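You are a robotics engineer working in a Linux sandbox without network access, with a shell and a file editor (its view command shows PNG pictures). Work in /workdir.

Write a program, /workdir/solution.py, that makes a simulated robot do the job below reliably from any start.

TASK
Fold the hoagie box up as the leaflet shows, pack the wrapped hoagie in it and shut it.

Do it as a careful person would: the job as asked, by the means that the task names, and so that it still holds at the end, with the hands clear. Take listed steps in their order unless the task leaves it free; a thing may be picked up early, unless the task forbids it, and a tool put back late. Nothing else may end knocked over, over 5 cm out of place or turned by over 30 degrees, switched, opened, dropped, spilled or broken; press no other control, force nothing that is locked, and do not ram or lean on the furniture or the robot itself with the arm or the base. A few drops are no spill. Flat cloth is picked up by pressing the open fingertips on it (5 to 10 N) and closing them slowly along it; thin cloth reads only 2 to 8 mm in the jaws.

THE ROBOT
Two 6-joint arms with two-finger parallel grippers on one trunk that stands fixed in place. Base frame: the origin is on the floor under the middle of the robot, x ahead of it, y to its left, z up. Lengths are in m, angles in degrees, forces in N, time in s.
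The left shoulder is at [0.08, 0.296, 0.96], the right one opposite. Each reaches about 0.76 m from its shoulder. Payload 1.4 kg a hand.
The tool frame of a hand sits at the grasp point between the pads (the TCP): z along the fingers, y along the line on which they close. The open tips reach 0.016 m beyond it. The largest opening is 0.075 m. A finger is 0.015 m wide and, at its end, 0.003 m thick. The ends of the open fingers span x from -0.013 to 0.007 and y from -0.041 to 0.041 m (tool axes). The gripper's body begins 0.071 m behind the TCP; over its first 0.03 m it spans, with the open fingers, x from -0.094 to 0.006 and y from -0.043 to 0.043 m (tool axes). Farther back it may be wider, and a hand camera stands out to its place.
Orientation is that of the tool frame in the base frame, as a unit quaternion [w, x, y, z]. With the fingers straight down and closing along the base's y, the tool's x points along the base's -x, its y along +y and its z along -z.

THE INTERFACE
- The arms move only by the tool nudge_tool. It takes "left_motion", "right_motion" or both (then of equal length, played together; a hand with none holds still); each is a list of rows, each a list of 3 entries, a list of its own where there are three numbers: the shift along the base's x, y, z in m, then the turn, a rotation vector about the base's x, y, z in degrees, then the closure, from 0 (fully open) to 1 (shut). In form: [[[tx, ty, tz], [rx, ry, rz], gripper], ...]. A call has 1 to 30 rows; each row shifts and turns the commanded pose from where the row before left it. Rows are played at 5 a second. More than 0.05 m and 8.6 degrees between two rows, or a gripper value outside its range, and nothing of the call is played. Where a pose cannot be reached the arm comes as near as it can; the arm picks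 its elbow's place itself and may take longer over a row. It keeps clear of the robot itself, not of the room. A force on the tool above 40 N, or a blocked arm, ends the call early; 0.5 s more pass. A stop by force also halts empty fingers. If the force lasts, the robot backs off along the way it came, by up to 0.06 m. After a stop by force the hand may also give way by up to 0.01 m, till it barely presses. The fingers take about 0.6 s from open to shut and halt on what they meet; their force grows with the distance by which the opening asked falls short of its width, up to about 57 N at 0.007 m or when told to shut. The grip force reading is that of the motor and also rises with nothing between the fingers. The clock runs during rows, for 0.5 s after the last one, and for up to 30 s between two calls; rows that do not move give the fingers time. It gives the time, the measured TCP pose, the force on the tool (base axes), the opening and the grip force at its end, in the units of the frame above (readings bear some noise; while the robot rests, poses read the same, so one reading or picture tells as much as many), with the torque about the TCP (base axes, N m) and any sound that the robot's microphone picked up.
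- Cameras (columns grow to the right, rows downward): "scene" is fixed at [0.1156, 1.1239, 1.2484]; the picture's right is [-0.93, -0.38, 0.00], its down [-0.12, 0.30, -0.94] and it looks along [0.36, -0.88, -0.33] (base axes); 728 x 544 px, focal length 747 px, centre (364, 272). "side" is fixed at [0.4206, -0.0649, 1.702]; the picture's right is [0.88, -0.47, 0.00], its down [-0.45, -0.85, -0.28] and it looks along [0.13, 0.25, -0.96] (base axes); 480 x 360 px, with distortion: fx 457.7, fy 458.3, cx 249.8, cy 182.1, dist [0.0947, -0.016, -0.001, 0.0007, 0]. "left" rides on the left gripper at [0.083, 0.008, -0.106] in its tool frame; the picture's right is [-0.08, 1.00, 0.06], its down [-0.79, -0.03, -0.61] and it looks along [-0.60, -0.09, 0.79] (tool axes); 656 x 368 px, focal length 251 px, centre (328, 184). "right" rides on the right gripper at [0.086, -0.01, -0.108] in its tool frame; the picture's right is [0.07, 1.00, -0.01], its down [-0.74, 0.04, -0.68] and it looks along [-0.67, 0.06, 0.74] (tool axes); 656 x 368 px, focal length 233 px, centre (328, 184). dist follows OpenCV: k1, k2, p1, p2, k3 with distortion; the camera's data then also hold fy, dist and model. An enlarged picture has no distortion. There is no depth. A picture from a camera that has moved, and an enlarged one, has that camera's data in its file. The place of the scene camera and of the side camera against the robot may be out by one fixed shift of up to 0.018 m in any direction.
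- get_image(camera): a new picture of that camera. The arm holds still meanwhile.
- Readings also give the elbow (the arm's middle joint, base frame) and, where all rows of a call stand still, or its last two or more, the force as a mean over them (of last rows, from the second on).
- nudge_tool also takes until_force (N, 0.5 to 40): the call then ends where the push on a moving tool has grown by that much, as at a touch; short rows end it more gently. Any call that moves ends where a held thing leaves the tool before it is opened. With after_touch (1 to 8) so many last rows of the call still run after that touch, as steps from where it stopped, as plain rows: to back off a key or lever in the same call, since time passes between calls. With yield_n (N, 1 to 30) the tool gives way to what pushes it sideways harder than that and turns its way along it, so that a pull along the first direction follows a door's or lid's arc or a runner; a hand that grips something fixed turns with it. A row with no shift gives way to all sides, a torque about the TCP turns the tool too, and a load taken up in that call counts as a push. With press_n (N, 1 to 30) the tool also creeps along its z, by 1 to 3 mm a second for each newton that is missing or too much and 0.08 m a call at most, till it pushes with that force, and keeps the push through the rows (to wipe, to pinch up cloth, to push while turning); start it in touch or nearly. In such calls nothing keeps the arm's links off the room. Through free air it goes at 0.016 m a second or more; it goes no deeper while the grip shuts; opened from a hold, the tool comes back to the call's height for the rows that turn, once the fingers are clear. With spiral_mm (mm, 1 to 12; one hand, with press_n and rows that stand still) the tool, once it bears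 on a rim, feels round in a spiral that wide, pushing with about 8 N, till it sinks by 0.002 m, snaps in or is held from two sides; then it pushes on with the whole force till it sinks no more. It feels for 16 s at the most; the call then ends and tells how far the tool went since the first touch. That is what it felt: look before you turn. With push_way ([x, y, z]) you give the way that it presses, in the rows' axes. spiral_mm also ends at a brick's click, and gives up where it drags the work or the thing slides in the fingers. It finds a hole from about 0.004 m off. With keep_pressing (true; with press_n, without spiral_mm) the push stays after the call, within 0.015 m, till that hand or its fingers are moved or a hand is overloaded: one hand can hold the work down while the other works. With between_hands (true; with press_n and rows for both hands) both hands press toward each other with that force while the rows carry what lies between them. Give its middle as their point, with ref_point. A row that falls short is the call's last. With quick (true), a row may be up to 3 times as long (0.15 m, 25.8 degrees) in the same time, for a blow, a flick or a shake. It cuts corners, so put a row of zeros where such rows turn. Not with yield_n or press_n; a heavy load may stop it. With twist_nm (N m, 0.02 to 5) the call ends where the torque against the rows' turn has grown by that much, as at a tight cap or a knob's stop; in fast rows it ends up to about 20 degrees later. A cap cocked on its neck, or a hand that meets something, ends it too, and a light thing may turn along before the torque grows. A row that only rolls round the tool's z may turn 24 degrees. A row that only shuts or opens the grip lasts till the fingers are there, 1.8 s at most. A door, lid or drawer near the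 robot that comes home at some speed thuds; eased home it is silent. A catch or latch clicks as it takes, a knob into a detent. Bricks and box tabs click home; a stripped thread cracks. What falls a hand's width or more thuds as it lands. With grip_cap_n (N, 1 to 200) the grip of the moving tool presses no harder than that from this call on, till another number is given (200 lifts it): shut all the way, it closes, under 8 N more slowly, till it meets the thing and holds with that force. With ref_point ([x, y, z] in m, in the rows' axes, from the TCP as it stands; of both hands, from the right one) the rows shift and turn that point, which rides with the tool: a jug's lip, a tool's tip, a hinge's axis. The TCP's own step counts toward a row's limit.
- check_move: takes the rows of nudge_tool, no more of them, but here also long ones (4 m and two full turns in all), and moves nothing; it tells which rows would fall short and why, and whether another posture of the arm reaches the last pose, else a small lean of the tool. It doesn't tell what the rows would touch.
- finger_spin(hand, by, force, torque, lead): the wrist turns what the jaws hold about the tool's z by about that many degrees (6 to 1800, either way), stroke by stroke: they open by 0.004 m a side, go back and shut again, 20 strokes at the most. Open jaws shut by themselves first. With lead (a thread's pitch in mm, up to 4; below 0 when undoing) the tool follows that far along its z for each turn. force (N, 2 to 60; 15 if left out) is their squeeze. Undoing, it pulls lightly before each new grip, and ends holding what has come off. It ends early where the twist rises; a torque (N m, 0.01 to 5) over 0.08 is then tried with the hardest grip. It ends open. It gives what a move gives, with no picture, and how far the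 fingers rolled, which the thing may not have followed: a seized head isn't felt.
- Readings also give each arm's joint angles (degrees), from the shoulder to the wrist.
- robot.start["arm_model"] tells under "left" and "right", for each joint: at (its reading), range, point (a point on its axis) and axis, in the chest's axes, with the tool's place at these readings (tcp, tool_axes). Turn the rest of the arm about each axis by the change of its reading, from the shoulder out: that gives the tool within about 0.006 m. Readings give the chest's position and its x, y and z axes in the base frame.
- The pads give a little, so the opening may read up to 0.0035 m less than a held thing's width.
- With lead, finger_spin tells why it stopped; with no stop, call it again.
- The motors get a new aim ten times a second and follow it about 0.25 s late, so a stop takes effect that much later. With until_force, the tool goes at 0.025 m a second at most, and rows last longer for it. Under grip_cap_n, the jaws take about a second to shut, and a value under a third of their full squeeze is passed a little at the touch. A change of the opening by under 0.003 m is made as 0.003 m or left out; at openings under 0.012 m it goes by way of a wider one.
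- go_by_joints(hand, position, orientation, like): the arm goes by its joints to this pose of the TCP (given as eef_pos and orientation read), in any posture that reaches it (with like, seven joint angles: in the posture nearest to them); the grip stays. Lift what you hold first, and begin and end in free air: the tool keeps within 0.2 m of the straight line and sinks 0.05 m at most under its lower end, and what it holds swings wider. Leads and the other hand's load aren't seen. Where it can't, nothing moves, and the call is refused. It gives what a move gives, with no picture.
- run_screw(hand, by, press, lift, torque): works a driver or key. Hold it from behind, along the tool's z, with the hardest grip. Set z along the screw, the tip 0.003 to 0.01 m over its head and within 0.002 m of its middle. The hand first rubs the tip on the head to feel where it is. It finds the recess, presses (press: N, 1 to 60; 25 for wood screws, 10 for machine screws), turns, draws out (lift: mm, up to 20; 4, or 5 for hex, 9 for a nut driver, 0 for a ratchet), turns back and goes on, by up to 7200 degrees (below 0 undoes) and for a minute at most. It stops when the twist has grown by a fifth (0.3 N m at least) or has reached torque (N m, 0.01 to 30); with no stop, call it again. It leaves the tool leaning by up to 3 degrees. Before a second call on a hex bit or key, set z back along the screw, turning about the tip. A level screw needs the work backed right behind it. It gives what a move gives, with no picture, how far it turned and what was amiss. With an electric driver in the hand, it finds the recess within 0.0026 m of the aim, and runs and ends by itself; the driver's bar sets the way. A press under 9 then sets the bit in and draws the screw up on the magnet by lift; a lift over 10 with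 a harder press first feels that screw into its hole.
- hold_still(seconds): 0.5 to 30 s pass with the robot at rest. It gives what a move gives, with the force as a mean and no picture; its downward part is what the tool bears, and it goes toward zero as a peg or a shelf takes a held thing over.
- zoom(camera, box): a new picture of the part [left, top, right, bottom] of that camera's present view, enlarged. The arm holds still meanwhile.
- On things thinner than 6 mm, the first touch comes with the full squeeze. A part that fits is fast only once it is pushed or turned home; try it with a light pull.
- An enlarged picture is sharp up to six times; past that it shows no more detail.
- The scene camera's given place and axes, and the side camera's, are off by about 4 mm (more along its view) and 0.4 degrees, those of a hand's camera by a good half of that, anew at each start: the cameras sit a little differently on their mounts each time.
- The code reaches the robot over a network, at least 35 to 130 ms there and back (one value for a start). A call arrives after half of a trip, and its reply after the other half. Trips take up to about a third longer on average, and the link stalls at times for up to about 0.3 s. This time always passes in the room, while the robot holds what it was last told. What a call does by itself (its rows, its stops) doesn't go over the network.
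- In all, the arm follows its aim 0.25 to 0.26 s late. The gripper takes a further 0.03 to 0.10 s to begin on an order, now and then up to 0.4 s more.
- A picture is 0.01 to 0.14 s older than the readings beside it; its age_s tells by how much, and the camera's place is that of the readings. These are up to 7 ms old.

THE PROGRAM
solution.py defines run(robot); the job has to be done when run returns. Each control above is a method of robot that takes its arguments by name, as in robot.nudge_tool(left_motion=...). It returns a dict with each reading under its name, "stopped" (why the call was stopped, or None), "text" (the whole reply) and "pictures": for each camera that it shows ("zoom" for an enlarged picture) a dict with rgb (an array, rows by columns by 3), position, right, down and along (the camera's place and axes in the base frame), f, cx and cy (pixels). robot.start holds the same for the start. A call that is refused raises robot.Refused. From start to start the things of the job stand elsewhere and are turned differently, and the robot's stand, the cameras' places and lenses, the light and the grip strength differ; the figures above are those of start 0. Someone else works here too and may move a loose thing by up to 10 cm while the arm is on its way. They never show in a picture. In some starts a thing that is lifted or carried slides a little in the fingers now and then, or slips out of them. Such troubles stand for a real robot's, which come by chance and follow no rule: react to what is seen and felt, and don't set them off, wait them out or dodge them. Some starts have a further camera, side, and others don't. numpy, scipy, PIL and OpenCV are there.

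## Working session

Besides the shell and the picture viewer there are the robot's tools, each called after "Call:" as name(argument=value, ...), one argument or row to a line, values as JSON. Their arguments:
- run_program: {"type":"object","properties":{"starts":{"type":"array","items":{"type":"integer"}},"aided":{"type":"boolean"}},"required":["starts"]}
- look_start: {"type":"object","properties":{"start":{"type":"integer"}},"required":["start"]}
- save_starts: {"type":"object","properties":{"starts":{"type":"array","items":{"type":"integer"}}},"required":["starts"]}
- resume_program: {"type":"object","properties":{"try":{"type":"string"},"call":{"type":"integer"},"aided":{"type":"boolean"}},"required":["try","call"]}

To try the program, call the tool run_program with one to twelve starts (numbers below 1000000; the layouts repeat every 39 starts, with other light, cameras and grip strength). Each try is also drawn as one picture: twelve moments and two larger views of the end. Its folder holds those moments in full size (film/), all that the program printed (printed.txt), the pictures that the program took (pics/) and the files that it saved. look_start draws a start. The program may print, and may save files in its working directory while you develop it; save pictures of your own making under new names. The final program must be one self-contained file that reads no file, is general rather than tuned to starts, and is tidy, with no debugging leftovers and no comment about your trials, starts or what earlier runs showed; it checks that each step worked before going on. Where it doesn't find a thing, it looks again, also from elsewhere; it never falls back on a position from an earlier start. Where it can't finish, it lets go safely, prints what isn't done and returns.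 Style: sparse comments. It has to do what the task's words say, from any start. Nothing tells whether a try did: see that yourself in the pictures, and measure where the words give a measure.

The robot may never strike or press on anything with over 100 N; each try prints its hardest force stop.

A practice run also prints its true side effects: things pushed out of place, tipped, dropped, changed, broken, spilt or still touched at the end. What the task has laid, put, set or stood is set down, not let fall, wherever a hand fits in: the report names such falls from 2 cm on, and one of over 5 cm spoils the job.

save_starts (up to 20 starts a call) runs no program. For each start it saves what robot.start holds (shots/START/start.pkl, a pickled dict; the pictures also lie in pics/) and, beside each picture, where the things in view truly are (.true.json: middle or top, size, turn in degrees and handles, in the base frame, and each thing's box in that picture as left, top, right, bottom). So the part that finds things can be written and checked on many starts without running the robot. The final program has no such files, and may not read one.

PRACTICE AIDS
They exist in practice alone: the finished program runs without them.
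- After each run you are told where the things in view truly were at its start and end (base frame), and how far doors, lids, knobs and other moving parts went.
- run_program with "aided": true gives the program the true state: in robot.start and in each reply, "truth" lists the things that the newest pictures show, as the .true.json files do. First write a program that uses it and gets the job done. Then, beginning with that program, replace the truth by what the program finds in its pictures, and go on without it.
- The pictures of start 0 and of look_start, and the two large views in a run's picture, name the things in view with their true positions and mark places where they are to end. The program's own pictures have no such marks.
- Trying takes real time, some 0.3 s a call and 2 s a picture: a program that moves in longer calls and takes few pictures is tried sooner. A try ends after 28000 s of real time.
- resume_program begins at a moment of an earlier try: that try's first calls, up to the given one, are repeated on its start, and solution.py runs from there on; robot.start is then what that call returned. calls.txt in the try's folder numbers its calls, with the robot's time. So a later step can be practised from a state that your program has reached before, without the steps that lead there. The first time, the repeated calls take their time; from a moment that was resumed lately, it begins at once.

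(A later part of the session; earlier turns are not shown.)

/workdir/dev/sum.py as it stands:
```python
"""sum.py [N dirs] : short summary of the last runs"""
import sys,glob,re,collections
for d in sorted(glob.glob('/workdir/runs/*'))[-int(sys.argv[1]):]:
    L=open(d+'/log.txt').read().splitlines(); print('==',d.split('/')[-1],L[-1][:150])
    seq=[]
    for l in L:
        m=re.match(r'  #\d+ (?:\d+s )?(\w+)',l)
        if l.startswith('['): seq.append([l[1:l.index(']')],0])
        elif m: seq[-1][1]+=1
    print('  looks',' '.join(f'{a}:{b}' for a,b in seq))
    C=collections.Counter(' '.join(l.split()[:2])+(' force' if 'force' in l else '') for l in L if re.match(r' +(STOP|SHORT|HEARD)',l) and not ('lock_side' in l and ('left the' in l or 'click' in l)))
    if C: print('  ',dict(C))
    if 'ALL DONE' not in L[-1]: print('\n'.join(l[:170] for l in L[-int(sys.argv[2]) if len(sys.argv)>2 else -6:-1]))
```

```bash
cd /workdir && python dev/tk.py 094 095 all=1; python dev/sum.py 094 8; python dev/sum.py 095 8
```

```text
094_89 -7,49 a36/7 | -7,49 a36/7 | -7,49 a37/7 | 7,67 a35/7 u-3 | 31,73 a32/5 u-3 | 31,72 a32/5 u-3 | 35,90 a28/3 u-3 | 37,91 a28/3 u-3 | 38,90 a29/4 u-3 | 40,90 a28/2 u-3 | 40,90 a28/3 u-3 | 49,103 a25/2 b37/6 g45 | 58,103 a24/2 b33/5 g42 | 58,103 a26/1 b33/5 g42 | 58,103 a26/1 b34/6 g42 | 72,107 a21/1 b31/6 g37 u3 | 76,108 a21/1 b30/7 g37 u8 | 76,108 a21/1 b29/7 g37 u8 | 76,106 a21/2 b28/7 g37 u8
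095_92 -7,49 a36/8 | -6,49 a37/7 | -7,49 a41/8 | 1,71 a39/6 | 27,78 a37/4 | 28,76 a37/4 | 30,93 a34/1 | 34,94 a34/2 | 34,94 a35/3 | 35,92 a34/2 | 40,102 a31/2 b30/4 g44 | 40,102 a31/1 b32/5 g44 | 53,105 a31/0 b32/4 g42 | 53,105 a30/-0 b33/4 g42 | 64,113 a27/2 b31/4 g37 u5 | 73,111 a27/1 b32/4 g37 u7 | 73,111 a27/1 b32/4 g37 u7 | 72,111 a27/1 b30/4 g37 u6
== 045_start10 off t98.5 | B=95.4 Lid=-14.7 lbe=-38.5 rbe=-44.0 lw=29.6 | box[0 0 1] y-89 t0
  looks 
142 t73.2 L[9 75 47] d[-55 10 -23] f[5 -0 6] R[-36 -15 2] d[-50 -63 -82] f[-3 -0 16] | B=141.4 Lid=-0.9 lbe=-13.5 rbe=-13.5 lw=29.6 | box[0 0 1] y-89 t0
148 t74.7 L[4 76 42] d[-73 18 -33] f[8 -0 10] R[-36 -15 2] d[-50 -63 -82] f[-3 -0 17] | B=144.4 Lid=-5.8 lbe=-21.1 rbe=-21.1 lw=29.6 | box[0 0 1] y-89 t0
152 t76.1 L[1 76 38] d[-91 26 -41] f[9 0 16] R[-36 -15 2] d[-50 -63 -82] f[-2 -0 16] | B=147.7 Lid=-11.3 lbe=-29.4 rbe=-29.4 lw=29.6 | box[0 0 1] y-89 t0
154 t77.3 L[-0 77 34] d[-108 34 -47] f[10 -2 18] R[-36 -15 2] d[-50 -63 -82] f[-2 1 15] | B=150.5 Lid=-16.0 lbe=-40.2 rbe=-40.2 lw=29.6 | box[0 0 1] y-89 t0
156 t78.6 L[-5 77 24] d[-119 43 -45] f[13 -4 20] R[-36 -15 2] d[-50 -63 -82] f[-3 -1 16] | B=160.4 Lid=-32.1 lbe=-74.9 rbe=-74.9 lw=29.6 | box[0 0 1] y-89 t0
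held t87.2 | B=160.7 Lid=-32.6 lbe=-77.3 rbe=-77.3 lw=29.6 | box[-1 0 1] y-89 t0
off t93.6 | B=95.7 Lid=-14.7 lbe=-44.0 rbe=-44.0 lw=29.6 | box[-1 0 1] y-89 t0
== 046_start10 90 t171.2 | F=79.1 B=89.3 Lid=-14.6 lfe=78.1 lbe=-3.1 rbe=-34.9 lt=36.2 lw=-3.2 | box[0 0 1] y-82 t0
  looks 
   {'SHORT left': 1}
wing t149.1 | F=87.1 B=96.0 Lid=-13.0 lfe=78.1 lbe=-2.7 rbe=-34.9 lw=-3.3 | box[3 -0 1] y-87 t0
lifted t152.7 | F=85.5 B=94.2 Lid=-13.1 lfe=78.1 lbe=-2.7 rbe=-34.9 ro=1.8 | box[3 4 6] y-85 t2
pinch t155.8 L[-23 220 48] d[3 -2 4] f[-0 0 -0] | F=90.1 B=92.5 Lid=-13.6 lfe=78.1 lbe=-2.8 rbe=-34.9 lo=2.9 lt=14.9 li=14.8 | box[3 2 9] y-85 t3
0.0021
down t158.9 L[-28 220 41] d[8 -15 20] f[1 4 -3] | F=89.5 B=92.5 Lid=-13.6 lfe=78.1 lbe=-2.8 rbe=-34.9 lo=2.9 ro=1.6 lt=19.5 li=13.6 | box[6 4 7] y-84 t7
68 t163.6 L[-45 183 75] d[25 -33 30] f[2 6 -8] | F=92.3 B=92.5 Lid=-13.6 lfe=78.1 lbe=-3.1 rbe=-34.9 lo=3.0 ro=2.9 lt=68.0 li=6.0 lw=-3.2 | box[5 6 26] y-81 t21
off t166.5 | F=79.1 B=89.3 Lid=-14.6 lfe=78.1 lbe=-3.1 rbe=-34.9 lt=35.4 lw=-3.2 | box[11 6 1] y-82 t0
== 047_start10 lbe t138.6 | F=88.8 B=95.9 Lid=-15.4 lfe=78.1 lbe=4.7 rbe=-34.9 lw=29.4 | box[-13 5 1] y-83 t0
  looks 
lbe t136.4 | F=87.7 B=97.4 Lid=-15.7 lfe=78.1 lbe=18.9 rbe=-34.9 lw=29.5 | box[-7 2 1] y-85 t0
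== 048_start10 0.0
  looks 
   {'SHORT left': 2}
0.0021
wing t153.6 L[66 132 124] d[-7 -0 -2] f[-2 -1 1] | F=86.2 B=92.7 Lid=-2.5 lfe=78.1 lbe=81.0 rbe=-34.9 lw=-16.3 | box[2 -2 1] y-89 t0
   SHORT left  row 2 (row 2: joint 4 at its end (1 is at the shoulder); short by 0.014 m and 0.0 degrees)
wing t156.3 | F=86.2 B=92.6 Lid=-9.8 lfe=78.1 lbe=81.0 rbe=-34.9 lw=-3.3 | box[2 -2 1] y-89 t0
   SHORT left  row 11 (row 11: joint 4 at its end (1 is at the shoulder); short by 0.015 m and 8.0 degrees)
lifted t159.1 | F=87.2 B=92.4 Lid=-9.9 lfe=78.1 rbe=-34.9 lw=-3.3 | box[-3 -1 3] y-87 t1
pinch t162.2 L[-22 218 51] d[2 -0 1] f[3 2 -2] | F=87.2 B=92.4 Lid=-9.9 lfe=78.1 lbe=81.0 rbe=-34.9 lw=-3.3 | box[-3 -1 3] y-87 t1
== 049_start10 loose t187.7 | F=87.1 B=86.0 Lid=-10.1 lfe=89.5 lbe=89.5 rbe=-35.3 lo=89.8 lt=69.5 li=109.1 lw=-3.3 | box[0 0 1] y-92 t0
  looks 
   {'SHORT left': 2}
roll t181.9 L[-17 103 55] d[-9 0 -9] f[0 -0 1] | F=87.8 B=85.9 Lid=-10.1 lfe=89.0 lbe=88.9 rbe=-35.3 lo=86.1 lt=87.5 li=21.0 lw=-3.3 | box[0 0 1] y-92 t0
110 t183.0 L[-18 105 44] d[-9 4 -10] f[0 -1 3] | F=87.8 B=85.9 Lid=-10.1 lfe=89.0 lbe=88.9 rbe=-35.3 lo=85.9 lt=82.7 li=44.6 lw=-3.3 | box[0 0 1] y-92 t0
130 t184.3 L[-19 111 30] d[-8 4 -6] f[0 -1 1] | F=87.9 B=85.9 Lid=-10.1 lfe=89.3 lbe=89.3 rbe=-35.3 lo=88.8 lt=97.7 li=51.9 lw=-3.3 | box[0 0 1] y-92 t0
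155 t185.2 L[-18 110 27] d[-6 14 -8] f[-0 -2 1] | F=87.9 B=86.0 Lid=-10.1 lfe=89.4 lbe=89.4 rbe=-35.3 lo=89.0 lt=97.8 li=63.0 lw=-3.3 | box[0 0 1] y-92 t0
180 t186.2 L[-17 110 26] d[2 1 -4] f[-3 2 8] | F=86.8 B=86.0 Lid=-10.1 lfe=89.9 lbe=89.9 rbe=-35.3 lo=90.4 lt=70.2 li=109.9 lw=-3.3 | box[0 0 1] y-92 t0
0.0085
   SHORT left  row 1 (row 1: the arm can't take that pose from this posture; short by 0.0 m and 3.0 degrees)
== 050_start10 up t199.4 | F=87.6 B=87.2 Lid=-10.1 lfe=84.0 lbe=83.6 rbe=-35.3 lo=48.4 lt=52.2 li=58.9 lw=-3.3 | box[1 0 1] y-92 t0
  looks 
   {'SHORT left': 1}
   K {'stopped': None, "left joints allow a turn about the tool's z of": [130.0, -110.0]}
N8 t193.1 L[-7 114 65] d[-35 3 -25] f[-2 -0 14] | F=87.5 B=86.3 Lid=-10.1 lfe=84.0 lbe=83.0 rbe=-35.3 lo=49.0 lt=56.0 li=63.6 lw=-3.3 | box[1 0 1] y-92 t0
   K {'stopped': None, "left joints allow a turn about the tool's z of": [130.0, -110.0]}
N16 t194.9 L[-8 115 63] d[-72 9 -43] f[-2 -1 20] | F=87.5 B=86.8 Lid=-10.1 lfe=83.9 lbe=83.3 rbe=-35.3 lo=48.8 lt=56.0 li=64.0 lw=-3.3 | box[1 0 1] y-92 t0
   K {'stopped': None, "left joints allow a turn about the tool's z of": [130.0, -110.0]}
N25 t197.0 L[-15 117 56] d[-110 16 -52] f[-1 -0 25] | F=87.5 B=87.1 Lid=-10.1 lfe=83.9 lbe=83.6 rbe=-35.3 lo=48.6 lt=56.0 li=64.2 lw=-3.3 | box[1 0 1] y-92 t0
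   K {'stopped': None, "left joints allow a turn about the tool's z of": [130.0, -110.0]}
== 051_start10      op 0.0449 0.0 
  looks 
   {'STOP stopped': 2}
N8 t194.1 L[-13 111 22] d[-2 1 -2] f[1 1 4] | lt=70.1 | box[1 -1 1] y-92 t0
     op 0.0098 25.1 
z14 t196.2 L[-13 110 19] d[-29 7 -22] f[-3 0 8] | lt=79.5 li=100.8 | box[1 -1 1] y-92 t0 heard:click, click
     op 0.0102 6.4 {'heard': 'click, click'}
z8 t198.1 L[-15 111 9] d[-57 11 -32] f[1 0 11] |  | box[1 -1 1] y-92 t0
     op 0.0101 5.4 
loose t199.7 | B=87.7 lfe=89.5 lbe=89.5 lo=89.6 li=99.6 | box[-1 -1 1] y-91 t0
== 052_start10 rbe t243.8 | F=88.7 rbe=4.8 ro=0.4 rw=-1.3 | box[-3 4 1] y-94 t0
  looks 0 0 1:0
   {'SHORT left': 1, 'SHORT right': 1}
0.0025
carried t212.4 L[-90 -83 39] d[11 7 1] f[-2 1 -1] |  | box[-32 -120 2] y-95 t0
[0 0 1]
N t215.0 L[-64 33 35] d[-46 44 -42] f[0 3 21] |  | box[-1 -1 1] y-95 t0
rfe t226.4 | rfe=39.8 | box[1 1 1] y-94 t0
rfe t228.9 |  | box[1 1 1] y-94 t0
rbe t241.4 | F=87.8 B=91.2 rbe=22.5 rw=2.3 | box[-0 5 1] y-93 t0
== 053_start10 rfe t255.4 |  | box[0 0 1] y-95 t0
  looks 
  a t223.4 R[25 -137 32] d[-20 -17 -15] f[-1 0 1] | F=88.1 B=90.0 lfe=89.5 rfe=1.1 lbe=89.5 rbe=62.5 lo=89.6 lt=79.7 li=99.5 | box[0 0 1] y-95 t0
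  b t226.9 R[33 -105 39] d[-17 -16 -14] f[1 0 1] | rbe=115.1 | box[0 0 1] y-95 t0
  c t229.6 R[33 -87 37] d[-12 -15 -10] f[-0 -0 -0] | rbe=144.6 | box[0 0 1] y-95 t0
rbe t235.6 | rbe=83.7 | box[0 0 1] y-95 t0
  a t243.1 R[-10 -129 41] d[-14 -17 -14] f[1 -1 -0] | rfe=35.9 | box[-0 1 1] y-94 t0
  b t246.6 R[-21 -99 44] d[-15 -17 -18] f[-1 0 1] |  | box[-0 1 1] y-94 t0
  c t249.4 R[-25 -83 40] d[-15 -17 -17] f[-2 0 1] | Lid=-10.8 | box[0 0 1] y-95 t0
== 054_start10 end t288.4 | F=89.8 B=88.6 ro=88.3 rt=76.8 ri=81.5 | box[-11 -23 1] y-100 t0
  looks 
   {'SHORT right': 2}
cap t280.0 R[-17 -107 29] d[2 -5 -5] f[1 2 1] | ro=89.5 rt=82.6 ri=83.6 | box[0 0 1] y-99 t0
0.0197
z16 t281.8 R[-17 -108 27] d[-16 -17 -24] f[-4 -1 15] | rfe=90.0 rbe=90.0 ro=90.4 rt=78.4 ri=88.8 | box[0 0 1] y-99 t0
   SHORT right row 3 (row 3: the arm would meet the robot's body; short by 0.005 m and 1.0 degrees)
z10 t283.1 R[-17 -108 26] d[0 0 0] f[-4 -2 15] |  | box[0 0 1] y-99 t0
   SHORT right row 1 (row 1: the arm would meet the robot's body; short by 0.009 m and 0.0 degrees)
loose t285.4 | F=90.8 rfe=89.4 rbe=89.4 ro=88.9 rt=79.3 ri=87.0 | box[0 0 1] y-99 t0
== 055_start10 loose t288.3 | rfe=87.2 rbe=84.8 ro=50.9 rt=44.8 ri=61.1 | box[0 0 1] y-99 t0
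  looks 
cap25 t280.1 R[-17 -108 29] d[5 -4 -3] f[-3 -0 6] | F=91.0 B=88.1 lfe=89.5 rfe=89.6 lbe=89.5 rbe=89.6 lo=89.6 ro=90.1 lt=79.7 rt=78.4 li=99.5 ri=89.1 | box[0 0 1] y-99 t0
0.0182 9.2
cap8 t280.9 R[-17 -109 29] d[5 -3 -3] f[-2 -1 3] | rfe=90.0 rbe=90.0 rt=73.8 ri=96.3 | box[0 0 1] y-99 t0
0.016 10.1
z18 t282.6 R[-17 -110 28] d[-11 -15 -22] f[-0 1 10] | rt=72.9 ri=98.0 | box[0 0 1] y-99 t0
z12 t284.5 R[-18 -112 16] d[-16 -16 -19] f[-2 0 12] | rt=69.6 ri=110.5 | box[0 0 1] y-99 t0
== 056_start10 {'name': 'wrapped hoagie', 'centre': [0.616, -0.139, 0.753], 'size': [0.18, 0.055, 0.045], 'yaw': -10.0, 'tilt': 0, 'foot_top_z': [0.73, 0.775]}
  looks 
   {'STOP stopped': 2}
0.0101 4.7
z12 t284.5 R[-16 -112 13] d[-18 -16 -16] f[-0 0 6] | B=88.9 rt=80.0 ri=100.4 | box[2 0 1] y-99 t0 heard:click, click
0.0099 4.2
   STOP stopped in row 1 (right hand): the held thing left the tool; the commanded pose is now the measured one
loose t288.3 | ro=89.6 rt=79.2 ri=100.0 | box[2 0 1] y-99 t0
end t291.2 L[-22 -5 137] d[-34 57 -44] f[-1 -1 -1] R[-22 -115 85] d[2 3 5] f[1 -0 -1] | lw=-3.1 | box[2 0 1] y-99 t0
end t293.9 L[-58 228 145] d[-2 2 -5] f[-3 1 -1] R[-42 -200 139] d[2 0 1] f[-1 -0 -0] |  | box[2 0 1] y-99 t0
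== 057_start10 off t355.9 | Lid=-9.0 T=-1.5 lw=58.0 rw=59.2 | box[1 0 1] y-97 t0
  looks 
   {'SHORT right': 2, 'SHORT left': 1, 'STOP stopped': 1}
   STOP stopped in row 18 (left hand): the arm was blocked (arm near the other arm); the commanded pose is now the measured one
110 t340.0 L[29 95 121] d[0 0 0] f[1 0 2] R[35 -97 123] d[0 0 0] f[1 -0 2] | Lid=-1.6 lw=102.1 rw=103.4 | box[7 -1 1] y-97 t0
off t343.1 | Lid=-7.4 lw=56.1 rw=56.8 | box[6 -1 1] y-97 t0
in t347.6 L[50 102 118] d[-3 -22 2] f[2 7 1] R[51 -102 116] d[-4 22 4] f[-2 -7 3] | Lid=-13.7 lw=105.4 rw=107.2 | box[2 0 1] y-97 t0
flat t348.9 | Lid=-10.2 T=0.6 lw=84.7 rw=94.1 | box[1 0 1] y-97 t0
flat t352.5 |  | box[1 0 1] y-97 t0
0.0102 0.0105
== 058_start10 off t362.5 | B=89.5 Lid=-9.5 lw=65.3 rw=66.1 | box[3 0 1] y-99 t0
  looks 
88 t340.4 L[25 103 122] d[-9 8 -15] f[-1 2 2] R[32 -105 122] d[-13 -8 -12] f[-0 -2 3] | B=90.8 Lid=-1.7 rfe=89.5 rbe=89.5 lo=89.6 ro=89.6 lt=79.7 rt=79.2 li=99.5 ri=100.0
off t343.8 | F=89.4 Lid=-7.7 lw=47.2 rw=49.0 | box[6 -1 1] y-98 t0
in t351.3 L[64 96 122] d[-33 -66 8] f[5 16 3] R[66 -99 118] d[-31 67 20] f[2 -18 6] | B=89.1 Lid=-19.1 lw=116.6 rw=118.7 | box[3 -2 1] y-98 t0
in t354.0 L[67 103 124] d[-33 -62 -1] f[-0 15 4] R[66 -105 121] d[-31 63 7] f[-2 -18 7] | B=90.4 Lid=-15.7 lw=111.3 rw=113.7 | box[2 0 1] y-98 t0
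flat t355.8 | Lid=-15.1 T=-1.1 lw=96.4 rw=94.5 | box[1 0 1] y-98 t0
flat t359.4 |  | box[1 0 1] y-98 t0
0.0102 0.0104
== 059_start10  [-67 6 -74]] 0.0484 2.7 [-0.39, 0.11, 0.3]
  looks [-17 96 23:0
now t351.3 L[60 98 122] d[-33 -67 7] f[5 15 3] R[62 -97 118] d[-31 68 21] f[1 -16 6] | B=89.1 Lid=-19.1 rfe=89.5 rbe=89.5 lo=89.6 ro=89.6 lt=79.7 rt=79.2 li=99.5 ri=100.0
[[-17 96 23]
 [72 28 -63]
== 060_start10 off t363.3 | Lid=-7.7 T=1.0 rw=21.8 | box[8 5 1] y-104 t0
  looks 
in t351.3 L[65 74 122] d[-2 -0 -6] f[0 0 1] R[64 -77 120] d[-1 3 1] f[0 0 1] | B=89.0 Lid=-11.7 T=0.8 rfe=89.5 rbe=89.5 lo=89.6 ro=89.6 lt=79.7 rt=79.2 li=99.5 ri=100.0 l
in t354.3 L[58 78 120] d[-12 -1 -9] f[3 -0 2] R[54 -77 120] d[7 4 3] f[-3 0 -2] | B=90.6 Lid=-3.9 T=2.2 rw=22.9 | box[8 7 1] y-104 t0
flat t355.9 | T=0.2 rw=5.8 | box[8 8 5] y-104 t2
flat t359.5 |  | box[8 8 4] y-104 t2
0.0337 0.0099
== 061_start10 off t361.7 | Lid=-8.1 lw=23.0 rw=54.8 | box[14 -21 1] y-93 t0
  looks 
in t351.3 L[71 72 121] d[6 2 -6] f[-3 -0 0] R[75 -76 120] d[-8 -0 -7] f[3 0 3] | F=89.5 B=89.0 Lid=-12.1 lo=89.6 ro=89.6 lt=79.8 rt=79.1 li=99.4 ri=100.1 lw=64.4 rw=65.0 
in t353.4 L[56 82 116] d[3 1 -6] f[-2 0 -0] R[57 -82 115] d[-9 -0 -8] f[-0 1 1] | B=91.3 Lid=-0.7 T=1.0 lw=5.2 rw=57.4 | box[18 -27 2] y-93 t1
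flat t354.5 | Lid=-2.2 | box[17 -27 6] y-93 t3
flat t358.1 | lw=5.7 | box[18 -27 6] y-93 t3
0.0098 0.0339
== 062_start10 off t356.3 | F=88.3 Lid=1.1 lw=6.1 | box[5 -11 3] y-100 t2
  looks 
hold t334.5 R[-57 -50 35] d[-38 -49 -33] f[-0 2 22] | F=88.4 B=89.2 Lid=-12.5 rfe=89.5 rbe=89.5 lo=89.6 ro=89.6 lt=79.7 rt=79.2 li=99.5 ri=100.0 lw=-3.0 | box[2 2 2] y-96
a t342.1 L[67 130 116] d[-9 -5 -6] f[-3 0 0] | F=89.0 B=91.3 Lid=-1.2 lw=29.8 | box[0 0 3] y-96 t3
b t346.4 L[98 90 127] d[-32 -33 -11] f[3 11 3] | F=86.7 Lid=8.6 lw=11.8 | box[4 -9 1] y-99 t0
c t347.9 L[74 87 120] d[-30 -28 -10] f[1 12 2] | Lid=8.2 lw=14.4 | box[5 -11 1] y-100 t0
flat t349.3 | Lid=3.3 T=-1.2 lw=13.8 | box[5 -11 1] y-100 t0
flat t352.9 |  | box[5 -11 1] y-100 t0
0.0098
== 063_start10 b t347.2 L[93 100 96] d[-22 -37 4] f[-2 9 2] | F=87.0 Lid=-4.9 lw=76.8 | box[3 -6 1] y-98 t0
  looks 
hold t334.5 R[-57 -50 35] d[-38 -49 -33] f[-0 2 22] | F=88.4 B=89.2 Lid=-12.5 lfe=89.5 lbe=89.5 lo=89.6 ro=89.6 lt=79.7 rt=79.2 li=99.5 ri=100.0 lw=-3.0 | box[2 2 2] y-96
a t342.4 L[66 128 96] d[-9 -6 -4] f[-1 1 -1] | F=88.9 B=91.0 Lid=-8.1 lw=51.0 | box[0 0 3] y-96 t3
b t344.9 L[79 111 104] d[-28 -19 -7] f[4 5 0] | F=90.2 Lid=-5.6 lw=57.7 | box[0 0 4] y-96 t4
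== 064_start10 b t347.2 L[96 95 100] d[-20 -37 3] f[-1 11 2] | F=86.7 Lid=-3.3 lw=75.8 | box[3 -9 1] y-99 t0
  looks 
hold t334.5 R[-57 -50 35] d[-38 -49 -33] f[-0 2 22] | F=88.4 B=89.2 Lid=-12.5 lfe=89.5 lbe=89.5 lo=89.6 ro=89.6 lt=79.7 rt=79.2 li=99.5 ri=100.0 lw=-3.0 | box[2 2 2] y-96
a t342.2 L[63 120 101] d[-7 -5 -4] f[-2 1 -0] | F=89.2 B=91.3 Lid=-8.0 lw=67.9 | box[0 0 3] y-96 t3
b t344.9 L[84 109 105] d[-30 -21 -8] f[6 7 0] | Lid=-4.2 lw=56.3 | box[0 0 3] y-96 t3
== 065_start10 off t383.9 | Lid=-10.7 lw=99.4 rw=96.8 | box[4 -0 1] y-99 t0
  looks 
110 t360.4 R[36 -92 122] d[-9 -6 -9] f[-2 -2 3] | Lid=-4.6 rw=108.6 | box[8 3 1] y-99 t0
125 t361.4 R[40 -87 122] d[-8 -3 -8] f[0 -4 2] | rw=123.1 | box[8 3 1] y-99 t0
off t368.8 | rw=69.7 | box[9 3 1] y-98 t0
in t373.9 L[52 78 115] d[1 -6 2] f[-1 1 1] R[59 -83 114] d[6 7 7] f[-2 -2 0] | Lid=-5.8 T=0.4 lw=168.0 rw=135.7 | box[1 -1 1] y-98 t0
in t375.1 R[52 -81 109] d[3 6 7] f[2 -0 1] | T=0.9 rw=138.2 | box[4 -1 1] y-96 t0
flat t376.1 R[54 -84 109] d[0 2 3] f[-2 -1 0] | Lid=-4.5 lw=167.0 rw=169.5 | box[4 -0 1] y-98 t0
0.0083 1.6
== 066_start10 B t410.1 R[-36 -34 123] d[-7 -1 -9] f[-1 2 4] | Lid=54.8 | box[4 2 1] y-97 t0
  looks 
pinch t389.4 R[71 -21 193] d[0 1 2] f[-1 1 1] | B=90.4 Lid=-10.4 T=4.5 lfe=89.5 lbe=89.5 lo=89.6 ro=89.6 lt=79.8 rt=79.1 li=99.4 ri=100.1 lw=99.3 rw=96.7 | box[0 -1 1] y-
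0.0021
T t393.5 R[28 -22 169] d[-7 -8 -37] f[-0 -2 13] | F=89.5 Lid=-2.5 T=82.8 | box[3 2 1] y-98 t0
off t400.4 | Lid=-8.5 T=45.8 | box[3 2 1] y-98 t0
B t405.7 R[13 -39 169] d[-7 1 -3] f[-2 -3 0] | B=91.3 Lid=14.2 T=48.3 | box[0 0 1] y-98 t0
< truncated lines 185-239 >
...ro=2.9 lt=68.0 li=6.0 lw=-3.2 | box[5 6 26] y-81 t21
off t166.5 | F=79.1 B=89.3 Lid=-14.6 lfe=78.1 lbe=-3.1 rbe=-34.9 lt=35.4 lw=-3.2 | box[11 6 1] y-82 t0
== 047_start10 lbe t138.6 | F=88.8 B=95.9 Lid=-15.4 lfe=78.1 lbe=4.7 rbe=-34.9 lw=29.4 | box[-13 5 1] y-83 t0
  looks 
lbe t136.4 | F=87.7 B=97.4 Lid=-15.7 lfe=78.1 lbe=18.9 rbe=-34.9 lw=29.5 | box[-7 2 1] y-85 t0
== 048_start10 0.0
  looks 
   {'SHORT left': 2}
0.0021
wing t153.6 L[66 132 124] d[-7 -0 -2] f[-2 -1 1] | F=86.2 B=92.7 Lid=-2.5 lfe=78.1 lbe=81.0 rbe=-34.9 lw=-16.3 | box[2 -2 1] y-89 t0
   SHORT left  row 2 (row 2: joint 4 at its end (1 is at the shoulder); short by 0.014 m and 0.0 degrees)
wing t156.3 | F=86.2 B=92.6 Lid=-9.8 lfe=78.1 lbe=81.0 rbe=-34.9 lw=-3.3 | box[2 -2 1] y-89 t0
   SHORT left  row 11 (row 11: joint 4 at its end (1 is at the shoulder); short by 0.015 m and 8.0 degrees)
lifted t159.1 | F=87.2 B=92.4 Lid=-9.9 lfe=78.1 rbe=-34.9 lw=-3.3 | box[-3 -1 3] y-87 t1
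pinch t162.2 L[-22 218 51] d[2 -0 1] f[3 2 -2] | F=87.2 B=92.4 Lid=-9.9 lfe=78.1 lbe=81.0 rbe=-34.9 lw=-3.3 | box[-3 -1 3] y-87 t1
== 049_start10 loose t187.7 | F=87.1 B=86.0 Lid=-10.1 lfe=89.5 lbe=89.5 rbe=-35.3 lo=89.8 lt=69.5 li=109.1 lw=-3.3 | box[0 0 1] y-92 t0
  looks 
   {'SHORT left': 2}
roll t181.9 L[-17 103 55] d[-9 0 -9] f[0 -0 1] | F=87.8 B=85.9 Lid=-10.1 lfe=89.0 lbe=88.9 rbe=-35.3 lo=86.1 lt=87.5 li=21.0 lw=-3.3 | box[0 0 1] y-92 t0
110 t183.0 L[-18 105 44] d[-9 4 -10] f[0 -1 3] | F=87.8 B=85.9 Lid=-10.1 lfe=89.0 lbe=88.9 rbe=-35.3 lo=85.9 lt=82.7 li=44.6 lw=-3.3 | box[0 0 1] y-92 t0
130 t184.3 L[-19 111 30] d[-8 4 -6] f[0 -1 1] | F=87.9 B=85.9 Lid=-10.1 lfe=89.3 lbe=89.3 rbe=-35.3 lo=88.8 lt=97.7 li=51.9 lw=-3.3 | box[0 0 1] y-92 t0
155 t185.2 L[-18 110 27] d[-6 14 -8] f[-0 -2 1] | F=87.9 B=86.0 Lid=-10.1 lfe=89.4 lbe=89.4 rbe=-35.3 lo=89.0 lt=97.8 li=63.0 lw=-3.3 | box[0 0 1] y-92 t0
180 t186.2 L[-17 110 26] d[2 1 -4] f[-3 2 8] | F=86.8 B=86.0 Lid=-10.1 lfe=89.9 lbe=89.9 rbe=-35.3 lo=90.4 lt=70.2 li=109.9 lw=-3.3 | box[0 0 1] y-92 t0
0.0085
   SHORT left  row 1 (row 1: the arm can't take that pose from this posture; short by 0.0 m and 3.0 degrees)
== 050_start10 up t199.4 | F=87.6 B=87.2 Lid=-10.1 lfe=84.0 lbe=83.6 rbe=-35.3 lo=48.4 lt=52.2 li=58.9 lw=-3.3 | box[1 0 1] y-92 t0
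  looks 
   {'SHORT left': 1}
   K {'stopped': None, "left joints allow a turn about the tool's z of": [130.0, -110.0]}
N8 t193.1 L[-7 114 65] d[-35 3 -25] f[-2 -0 14] | F=87.5 B=86.3 Lid=-10.1 lfe=84.0 lbe=83.0 rbe=-35.3 lo=49.0 lt=56.0 li=63.6 lw=-3.3 | box[1 0 1] y-92 t0
   K {'stopped': None, "left joints allow a turn about the tool's z of": [130.0, -110.0]}
N16 t194.9 L[-8 115 63] d[-72 9 -43] f[-2 -1 20] | F=87.5 B=86.8 Lid=-10.1 lfe=83.9 lbe=83.3 rbe=-35.3 lo=48.8 lt=56.0 li=64.0 lw=-3.3 | box[1 0 1] y-92 t0
   K {'stopped': None, "left joints allow a turn about the tool's z of": [130.0, -110.0]}
N25 t197.0 L[-15 117 56] d[-110 16 -52] f[-1 -0 25] | F=87.5 B=87.1 Lid=-10.1 lfe=83.9 lbe=83.6 rbe=-35.3 lo=48.6 lt=56.0 li=64.2 lw=-3.3 | box[1 0 1] y-92 t0
   K {'stopped': None, "left joints allow a turn about the tool's z of": [130.0, -110.0]}
== 051_start10      op 0.0449 0.0 
  looks 
   {'STOP stopped': 2}
N8 t194.1 L[-13 111 22] d[-2 1 -2] f[1 1 4] | lt=70.1 | box[1 -1 1] y-92 t0
     op 0.0098 25.1 
z14 t196.2 L[-13 110 19] d[-29 7 -22] f[-3 0 8] | lt=79.5 li=100.8 | box[1 -1 1] y-92 t0 heard:click, click
     op 0.0102 6.4 {'heard': 'click, click'}
z8 t198.1 L[-15 111 9] d[-57 11 -32] f[1 0 11] |  | box[1 -1 1] y-92 t0
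     op 0.0101 5.4 
loose t199.7 | B=87.7 lfe=89.5 lbe=89.5 lo=89.6 li=99.6 | box[-1 -1 1] y-91 t0
== 052_start10 rbe t243.8 | F=88.7 rbe=4.8 ro=0.4 rw=-1.3 | box[-3 4 1] y-94 t0
  looks 0 0 1:0
   {'SHORT left': 1, 'SHORT right': 1}
0.0025
carried t212.4 L[-90 -83 39] d[11 7 1] f[-2 1 -1] |  | box[-32 -120 2] y-95 t0
[0 0 1]
N t215.0 L[-64 33 35] d[-46 44 -42] f[0 3 21] |  | box[-1 -1 1] y-95 t0
rfe t226.4 | rfe=39.8 | box[1 1 1] y-94 t0
rfe t228.9 |  | box[1 1 1] y-94 t0
rbe t241.4 | F=87.8 B=91.2 rbe=22.5 rw=2.3 | box[-0 5 1] y-93 t0
== 053_start10 rfe t255.4 |  | box[0 0 1] y-95 t0
  looks 
  a t223.4 R[25 -137 32] d[-20 -17 -15] f[-1 0 1] | F=88.1 B=90.0 lfe=89.5 rfe=1.1 lbe=89.5 rbe=62.5 lo=89.6 lt=79.7 li=99.5 | box[0 0 1] y-95 t0
  b t226.9 R[33 -105 39] d[-17 -16 -14] f[1 0 1] | rbe=115.1 | box[0 0 1] y-95 t0
  c t229.6 R[33 -87 37] d[-12 -15 -10] f[-0 -0 -0] | rbe=144.6 | box[0 0 1] y-95 t0
rbe t235.6 | rbe=83.7 | box[0 0 1] y-95 t0
  a t243.1 R[-10 -129 41] d[-14 -17 -14] f[1 -1 -0] | rfe=35.9 | box[-0 1 1] y-94 t0
  b t246.6 R[-21 -99 44] d[-15 -17 -18] f[-1 0 1] |  | box[-0 1 1] y-94 t0
  c t249.4 R[-25 -83 40] d[-15 -17 -17] f[-2 0 1] | Lid=-10.8 | box[0 0 1] y-95 t0
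== 054_start10 end t288.4 | F=89.8 B=88.6 ro=88.3 rt=76.8 ri=81.5 | box[-11 -23 1] y-100 t0
  looks 
   {'SHORT right': 2}
cap t280.0 R[-17 -107 29] d[2 -5 -5] f[1 2 1] | ro=89.5 rt=82.6 ri=83.6 | box[0 0 1] y-99 t0
0.0197
z16 t281.8 R[-17 -108 27] d[-16 -17 -24] f[-4 -1 15] | rfe=90.0 rbe=90.0 ro=90.4 rt=78.4 ri=88.8 | box[0 0 1] y-99 t0
   SHORT right row 3 (row 3: the arm would meet the robot's body; short by 0.005 m and 1.0 degrees)
z10 t283.1 R[-17 -108 26] d[0 0 0] f[-4 -2 15] |  | box[0 0 1] y-99 t0
   SHORT right row 1 (row 1: the arm would meet the robot's body; short by 0.009 m and 0.0 degrees)
loose t285.4 | F=90.8 rfe=89.4 rbe=89.4 ro=88.9 rt=79.3 ri=87.0 | box[0 0 1] y-99 t0
== 055_start10 loose t288.3 | rfe=87.2 rbe=84.8 ro=50.9 rt=44.8 ri=61.1 | box[0 0 1] y-99 t0
  looks 
cap25 t280.1 R[-17 -108 29] d[5 -4 -3] f[-3 -0 6] | F=91.0 B=88.1 lfe=89.5 rfe=89.6 lbe=89.5 rbe=89.6 lo=89.6 ro=90.1 lt=79.7 rt=78.4 li=99.5 ri=89.1 | box[0 0 1] y-99 t0
0.0182 9.2
cap8 t280.9 R[-17 -109 29] d[5 -3 -3] f[-2 -1 3] | rfe=90.0 rbe=90.0 rt=73.8 ri=96.3 | box[0 0 1] y-99 t0
0.016 10.1
z18 t282.6 R[-17 -110 28] d[-11 -15 -22] f[-0 1 10] | rt=72.9 ri=98.0 | box[0 0 1] y-99 t0
z12 t284.5 R[-18 -112 16] d[-16 -16 -19] f[-2 0 12] | rt=69.6 ri=110.5 | box[0 0 1] y-99 t0
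== 056_start10 {'name': 'wrapped hoagie', 'centre': [0.616, -0.139, 0.753], 'size': [0.18, 0.055, 0.045], 'yaw': -10.0, 'tilt': 0, 'foot_top_z': [0.73, 0.775]}
  looks 
   {'STOP stopped': 2}
0.0101 4.7
z12 t284.5 R[-16 -112 13] d[-18 -16 -16] f[-0 0 6] | B=88.9 rt=80.0 ri=100.4 | box[2 0 1] y-99 t0 heard:click, click
0.0099 4.2
   STOP stopped in row 1 (right hand): the held thing left the tool; the commanded pose is now the measured one
loose t288.3 | ro=89.6 rt=79.2 ri=100.0 | box[2 0 1] y-99 t0
end t291.2 L[-22 -5 137] d[-34 57 -44] f[-1 -1 -1] R[-22 -115 85] d[2 3 5] f[1 -0 -1] | lw=-3.1 | box[2 0 1] y-99 t0
end t293.9 L[-58 228 145] d[-2 2 -5] f[-3 1 -1] R[-42 -200 139] d[2 0 1] f[-1 -0 -0] |  | box[2 0 1] y-99 t0
== 057_start10 off t355.9 | Lid=-9.0 T=-1.5 lw=58.0 rw=59.2 | box[1 0 1] y-97 t0
  looks 
   {'SHORT right': 2, 'SHORT left': 1, 'STOP stopped': 1}
   STOP stopped in row 18 (left hand): the arm was blocked (arm near the other arm); the commanded pose is now the measured one
110 t340.0 L[29 95 121] d[0 0 0] f[1 0 2] R[35 -97 123] d[0 0 0] f[1 -0 2] | Lid=-1.6 lw=102.1 rw=103.4 | box[7 -1 1] y-97 t0
off t343.1 | Lid=-7.4 lw=56.1 rw=56.8 | box[6 -1 1] y-97 t0
in t347.6 L[50 102 118] d[-3 -22 2] f[2 7 1] R[51 -102 116] d[-4 22 4] f[-2 -7 3] | Lid=-13.7 lw=105.4 rw=107.2 | box[2 0 1] y-97 t0
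flat t348.9 | Lid=-10.2 T=0.6 lw=84.7 rw=94.1 | box[1 0 1] y-97 t0
flat t352.5 |  | box[1 0 1] y-97 t0
0.0102 0.0105
== 058_start10 off t362.5 | B=89.5 Lid=-9.5 lw=65.3 rw=66.1 | box[3 0 1] y-99 t0
  looks 
88 t340.4 L[25 103 122] d[-9 8 -15] f[-1 2 2] R[32 -105 122] d[-13 -8 -12] f[-0 -2 3] | B=90.8 Lid=-1.7 rfe=89.5 rbe=89.5 lo=89.6 ro=89.6 lt=79.7 rt=79.2 li=99.5 ri=100.0
off t343.8 | F=89.4 Lid=-7.7 lw=47.2 rw=49.0 | box[6 -1 1] y-98 t0
in t351.3 L[64 96 122] d[-33 -66 8] f[5 16 3] R[66 -99 118] d[-31 67 20] f[2 -18 6] | B=89.1 Lid=-19.1 lw=116.6 rw=118.7 | box[3 -2 1] y-98 t0
in t354.0 L[67 103 124] d[-33 -62 -1] f[-0 15 4] R[66 -105 121] d[-31 63 7] f[-2 -18 7] | B=90.4 Lid=-15.7 lw=111.3 rw=113.7 | box[2 0 1] y-98 t0
flat t355.8 | Lid=-15.1 T=-1.1 lw=96.4 rw=94.5 | box[1 0 1] y-98 t0
flat t359.4 |  | box[1 0 1] y-98 t0
0.0102 0.0104
== 059_start10  [-67 6 -74]] 0.0484 2.7 [-0.39, 0.11, 0.3]
  looks [-17 96 23:0
now t351.3 L[60 98 122] d[-33 -67 7] f[5 15 3] R[62 -97 118] d[-31 68 21] f[1 -16 6] | B=89.1 Lid=-19.1 rfe=89.5 rbe=89.5 lo=89.6 ro=89.6 lt=79.7 rt=79.2 li=99.5 ri=100.0
[[-17 96 23]
 [72 28 -63]
== 060_start10 off t363.3 | Lid=-7.7 T=1.0 rw=21.8 | box[8 5 1] y-104 t0
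  looks 
in t351.3 L[65 74 122] d[-2 -0 -6] f[0 0 1] R[64 -77 120] d[-1 3 1] f[0 0 1] | B=89.0 Lid=-11.7 T=0.8 rfe=89.5 rbe=89.5 lo=89.6 ro=89.6 lt=79.7 rt=79.2 li=99.5 ri=100.0 l
in t354.3 L[58 78 120] d[-12 -1 -9] f[3 -0 2] R[54 -77 120] d[7 4 3] f[-3 0 -2] | B=90.6 Lid=-3.9 T=2.2 rw=22.9 | box[8 7 1] y-104 t0
flat t355.9 | T=0.2 rw=5.8 | box[8 8 5] y-104 t2
flat t359.5 |  | box[8 8 4] y-104 t2
0.0337 0.0099
== 061_start10 off t361.7 | Lid=-8.1 lw=23.0 rw=54.8 | box[14 -21 1] y-93 t0
  looks 
in t351.3 L[71 72 121] d[6 2 -6] f[-3 -0 0] R[75 -76 120] d[-8 -0 -7] f[3 0 3] | F=89.5 B=89.0 Lid=-12.1 lo=89.6 ro=89.6 lt=79.8 rt=79.1 li=99.4 ri=100.1 lw=64.4 rw=65.0 
in t353.4 L[56 82 116] d[3 1 -6] f[-2 0 -0] R[57 -82 115] d[-9 -0 -8] f[-0 1 1] | B=91.3 Lid=-0.7 T=1.0 lw=5.2 rw=57.4 | box[18 -27 2] y-93 t1
flat t354.5 | Lid=-2.2 | box[17 -27 6] y-93 t3
flat t358.1 | lw=5.7 | box[18 -27 6] y-93 t3
0.0098 0.0339
== 062_start10 off t356.3 | F=88.3 Lid=1.1 lw=6.1 | box[5 -11 3] y-100 t2
  looks 
hold t334.5 R[-57 -50 35] d[-38 -49 -33] f[-0 2 22] | F=88.4 B=89.2 Lid=-12.5 rfe=89.5 rbe=89.5 lo=89.6 ro=89.6 lt=79.7 rt=79.2 li=99.5 ri=100.0 lw=-3.0 | box[2 2 2] y-96
a t342.1 L[67 130 116] d[-9 -5 -6] f[-3 0 0] | F=89.0 B=91.3 Lid=-1.2 lw=29.8 | box[0 0 3] y-96 t3
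b t346.4 L[98 90 127] d[-32 -33 -11] f[3 11 3] | F=86.7 Lid=8.6 lw=11.8 | box[4 -9 1] y-99 t0
c t347.9 L[74 87 120] d[-30 -28 -10] f[1 12 2] | Lid=8.2 lw=14.4 | box[5 -11 1] y-100 t0
flat t349.3 | Lid=3.3 T=-1.2 lw=13.8 | box[5 -11 1] y-100 t0
flat t352.9 |  | box[5 -11 1] y-100 t0
0.0098
== 063_start10 b t347.2 L[93 100 96] d[-22 -37 4] f[-2 9 2] | F=87.0 Lid=-4.9 lw=76.8 | box[3 -6 1] y-98 t0
  looks 
hold t334.5 R[-57 -50 35] d[-38 -49 -33] f[-0 2 22] | F=88.4 B=89.2 Lid=-12.5 lfe=89.5 lbe=89.5 lo=89.6 ro=89.6 lt=79.7 rt=79.2 li=99.5 ri=100.0 lw=-3.0 | box[2 2 2] y-96
a t342.4 L[66 128 96] d[-9 -6 -4] f[-1 1 -1] | F=88.9 B=91.0 Lid=-8.1 lw=51.0 | box[0 0 3] y-96 t3
b t344.9 L[79 111 104] d[-28 -19 -7] f[4 5 0] | F=90.2 Lid=-5.6 lw=57.7 | box[0 0 4] y-96 t4
== 064_start10 b t347.2 L[96 95 100] d[-20 -37 3] f[-1 11 2] | F=86.7 Lid=-3.3 lw=75.8 | box[3 -9 1] y-99 t0
  looks 
hold t334.5 R[-57 -50 35] d[-38 -49 -33] f[-0 2 22] | F=88.4 B=89.2 Lid=-12.5 lfe=89.5 lbe=89.5 lo=89.6 ro=89.6 lt=79.7 rt=79.2 li=99.5 ri=100.0 lw=-3.0 | box[2 2 2] y-96
a t342.2 L[63 120 101] d[-7 -5 -4] f[-2 1 -0] | F=89.2 B=91.3 Lid=-8.0 lw=67.9 | box[0 0 3] y-96 t3
b t344.9 L[84 109 105] d[-30 -21 -8] f[6 7 0] | Lid=-4.2 lw=56.3 | box[0 0 3] y-96 t3
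== 065_start10 off t383.9 | Lid=-10.7 lw=99.4 rw=96.8 | box[4 -0 1] y-99 t0
  looks 
110 t360.4 R[36 -92 122] d[-9 -6 -9] f[-2 -2 3] | Lid=-4.6 rw=108.6 | box[8 3 1] y-99 t0
125 t361.4 R[40 -87 122] d[-8 -3 -8] f[0 -4 2] | rw=123.1 | box[8 3 1] y-99 t0
off t368.8 | rw=69.7 | box[9 3 1] y-98 t0
in t373.9 L[52 78 115] d[1 -6 2] f[-1 1 1] R[59 -83 114] d[6 7 7] f[-2 -2 0] | Lid=-5.8 T=0.4 lw=168.0 rw=135.7 | box[1 -1 1] y-98 t0
in t375.1 R[52 -81 109] d[3 6 7] f[2 -0 1] | T=0.9 rw=138.2 | box[4 -1 1] y-96 t0
flat t376.1 R[54 -84 109] d[0 2 3] f[-2 -1 0] | Lid=-4.5 lw=167.0 rw=169.5 | box[4 -0 1] y-98 t0
0.0083 1.6
== 066_start10 B t410.1 R[-36 -34 123] d[-7 -1 -9] f[-1 2 4] | Lid=54.8 | box[4 2 1] y-97 t0
  looks 
pinch t389.4 R[71 -21 193] d[0 1 2] f[-1 1 1] | B=90.4 Lid=-10.4 T=4.5 lfe=89.5 lbe=89.5 lo=89.6 ro=89.6 lt=79.8 rt=79.1 li=99.4 ri=100.1 lw=99.3 rw=96.7 | box[0 -1 1] y-
0.0021
T t393.5 R[28 -22 169] d[-7 -8 -37] f[-0 -2 13] | F=89.5 Lid=-2.5 T=82.8 | box[3 2 1] y-98 t0
off t400.4 | Lid=-8.5 T=45.8 | box[3 2 1] y-98 t0
B t405.7 R[13 -39 169] d[-7 1 -3] f[-2 -3 0] | B=91.3 Lid=14.2 T=48.3 | box[0 0 1] y-98 t0
B t408.0 R[2 -35 160] d[-22 -6 -20] f[2 -1 4] | Lid=22.8 | box[0 0 1] y-98 t0
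== 067_start10 67 t422.7 L[7 54 81] d[-22 3 -19] f[2 1 2] R[-42 -26 68] d[-0 1 -1] f[-0 -1 0] | Lid=81.2 T=54.5 | box[15 11 1] y-81 t0
  looks 
B t406.7 R[-32 -33 161] d[-11 -2 -5] f[1 -0 1] | F=89.5 B=91.3 Lid=25.8 T=57.7 lo=89.6 ro=89.6 lt=79.8 rt=79.1 li=99.4 ri=100.1 lw=99.2 rw=96.7 | box[0 0 1] y-98 t0
B t408.8 R[-38 -34 144] d[-8 -2 -9] f[-1 -0 4] | Lid=29.5 T=75.0 | box[0 0 1] y-98 t0
B t410.7 R[-37 -33 123] d[-7 -1 -8] f[-1 -1 5] | Lid=35.5 T=95.0 | box[3 0 1] y-98 t0
A t412.9 L[36 56 109] d[-4 -1 -4] f[3 0 -1] R[-37 -33 123] d[-7 -1 -8] f[-1 -3 4] | T=94.6 | box[3 0 1] y-98 t0
40 t415.8 L[28 58 103] d[-31 -1 -22] f[5 1 4] R[-39 -34 108] d[7 11 9] f[-4 -2 2] | Lid=46.3 T=93.0 | box[8 2 1] y-95 t0
47 t417.9 L[22 56 97] d[-31 -2 -23] f[5 2 3] R[-34 -31 92] d[6 9 11] f[-3 -1 1] | Lid=59.9 T=77.2 | box[19 10 1] y-84 t0
57 t420.2 L[15 55 89] d[-29 1 -22] f[4 1 4] R[-36 -26 84] d[3 7 7] f[-1 -1 2] | Lid=71.3 T=59.9 lw=97.1 | box[19 11 1] y-83 t0
== 068_start10 free t450.1 |  | box[-41 -10 1] y-74 t0
  looks 
56 t417.9 L[37 9 97] d[-55 7 -33] f[7 0 5] R[-29 19 108] d[14 -13 2] f[-7 0 4] |  | box[5 5 1] y-97 t0
66 t419.2 L[42 11 89] d[-59 7 -34] f[7 0 5] R[-35 23 93] d[16 -15 3] f[-9 -1 5] | Lid=40.9 rbe=89.5 | box[5 5 1] y-97 t0
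72 t421.5 L[3 21 57] d[-23 1 -13] f[6 -0 1] R[-60 -5 66] d[-1 0 -0] f[1 2 -2] | Lid=20.4 T=82.9 | box[-49 -0 1] y-87 t0
90 t425.1 L[-7 30 28] d[-5 -0 -8] f[-1 0 1] R[-64 -50 117] d[4 5 8] f[-1 -0 -1] | B=90.0 Lid=13.1 T=61.3 | box[-57 -2 1] y-85 t0
press t429.3 L[0 32 27] d[-11 -2 -7] f[-1 1 0] R[-59 -68 40] d[-8 -15 -10] f[-2 -0 4] | B=88.5 ro=89.6 | box[-43 -10 1] y-74 t0
held t442.0 |  | box[-43 -10 1] y-74 t0
free t444.4 | B=88.9 Lid=10.3 T=67.9 | box[-41 -10 1] y-74 t0
== 069_start10 free t451.5 |  | box[3 2 1] y-96 t0
  looks 
44 t420.3 L[7 -0 116] d[-28 1 -15] f[3 0 3] R[-33 1 99] d[5 -3 3] f[-3 1 2] | Lid=44.2 T=113.9 | box[7 0 1] y-96 t0
54 t422.2 L[-2 -1 107] d[-30 3 -16] f[5 -1 3] R[-39 -0 83] d[8 -1 6] f[-3 0 0] | Lid=54.6 T=113.0 | box[7 0 1] y-96 t0
66 t424.2 L[-9 -1 95] d[-35 6 -18] f[5 -1 2] R[-45 1 65] d[10 -1 8] f[-4 -2 2] | Lid=66.7 T=106.7 lw=98.7 | box[7 0 1] y-96 t0
72 t426.2 L[-12 1 89] d[-30 13 -24] f[3 -1 3] R[-71 -1 79] d[0 1 4] f[-0 1 -1] | Lid=71.6 T=103.0 lw=98.3 | box[6 -0 1] y-96 t0
90 t430.8 L[-19 5 65] d[-31 21 -36] f[0 -1 11] | Lid=91.4 T=88.2 | box[3 2 1] y-96 t0
held t443.4 |  | box[3 2 1] y-96 t0
free t445.9 |  | box[3 2 1] y-96 t0Traceback (most recent call last):
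  File "/workdir/dev/sum.py", line 4, in <module>
    L=open(d+'/log.txt').read().splitlines(); print('==',d.split('/')[-1],L[-1][:150])
                                                                          ~^^^^
IndexError: list index out of range
Traceback (most recent call last):
  File "/workdir/dev/sum.py", line 4, in <module>
    L=open(d+'/log.txt').read().splitlines(); print('==',d.split('/')[-1],L[-1][:150])
                                                                          ~^^^^
IndexError: list index out of range
```

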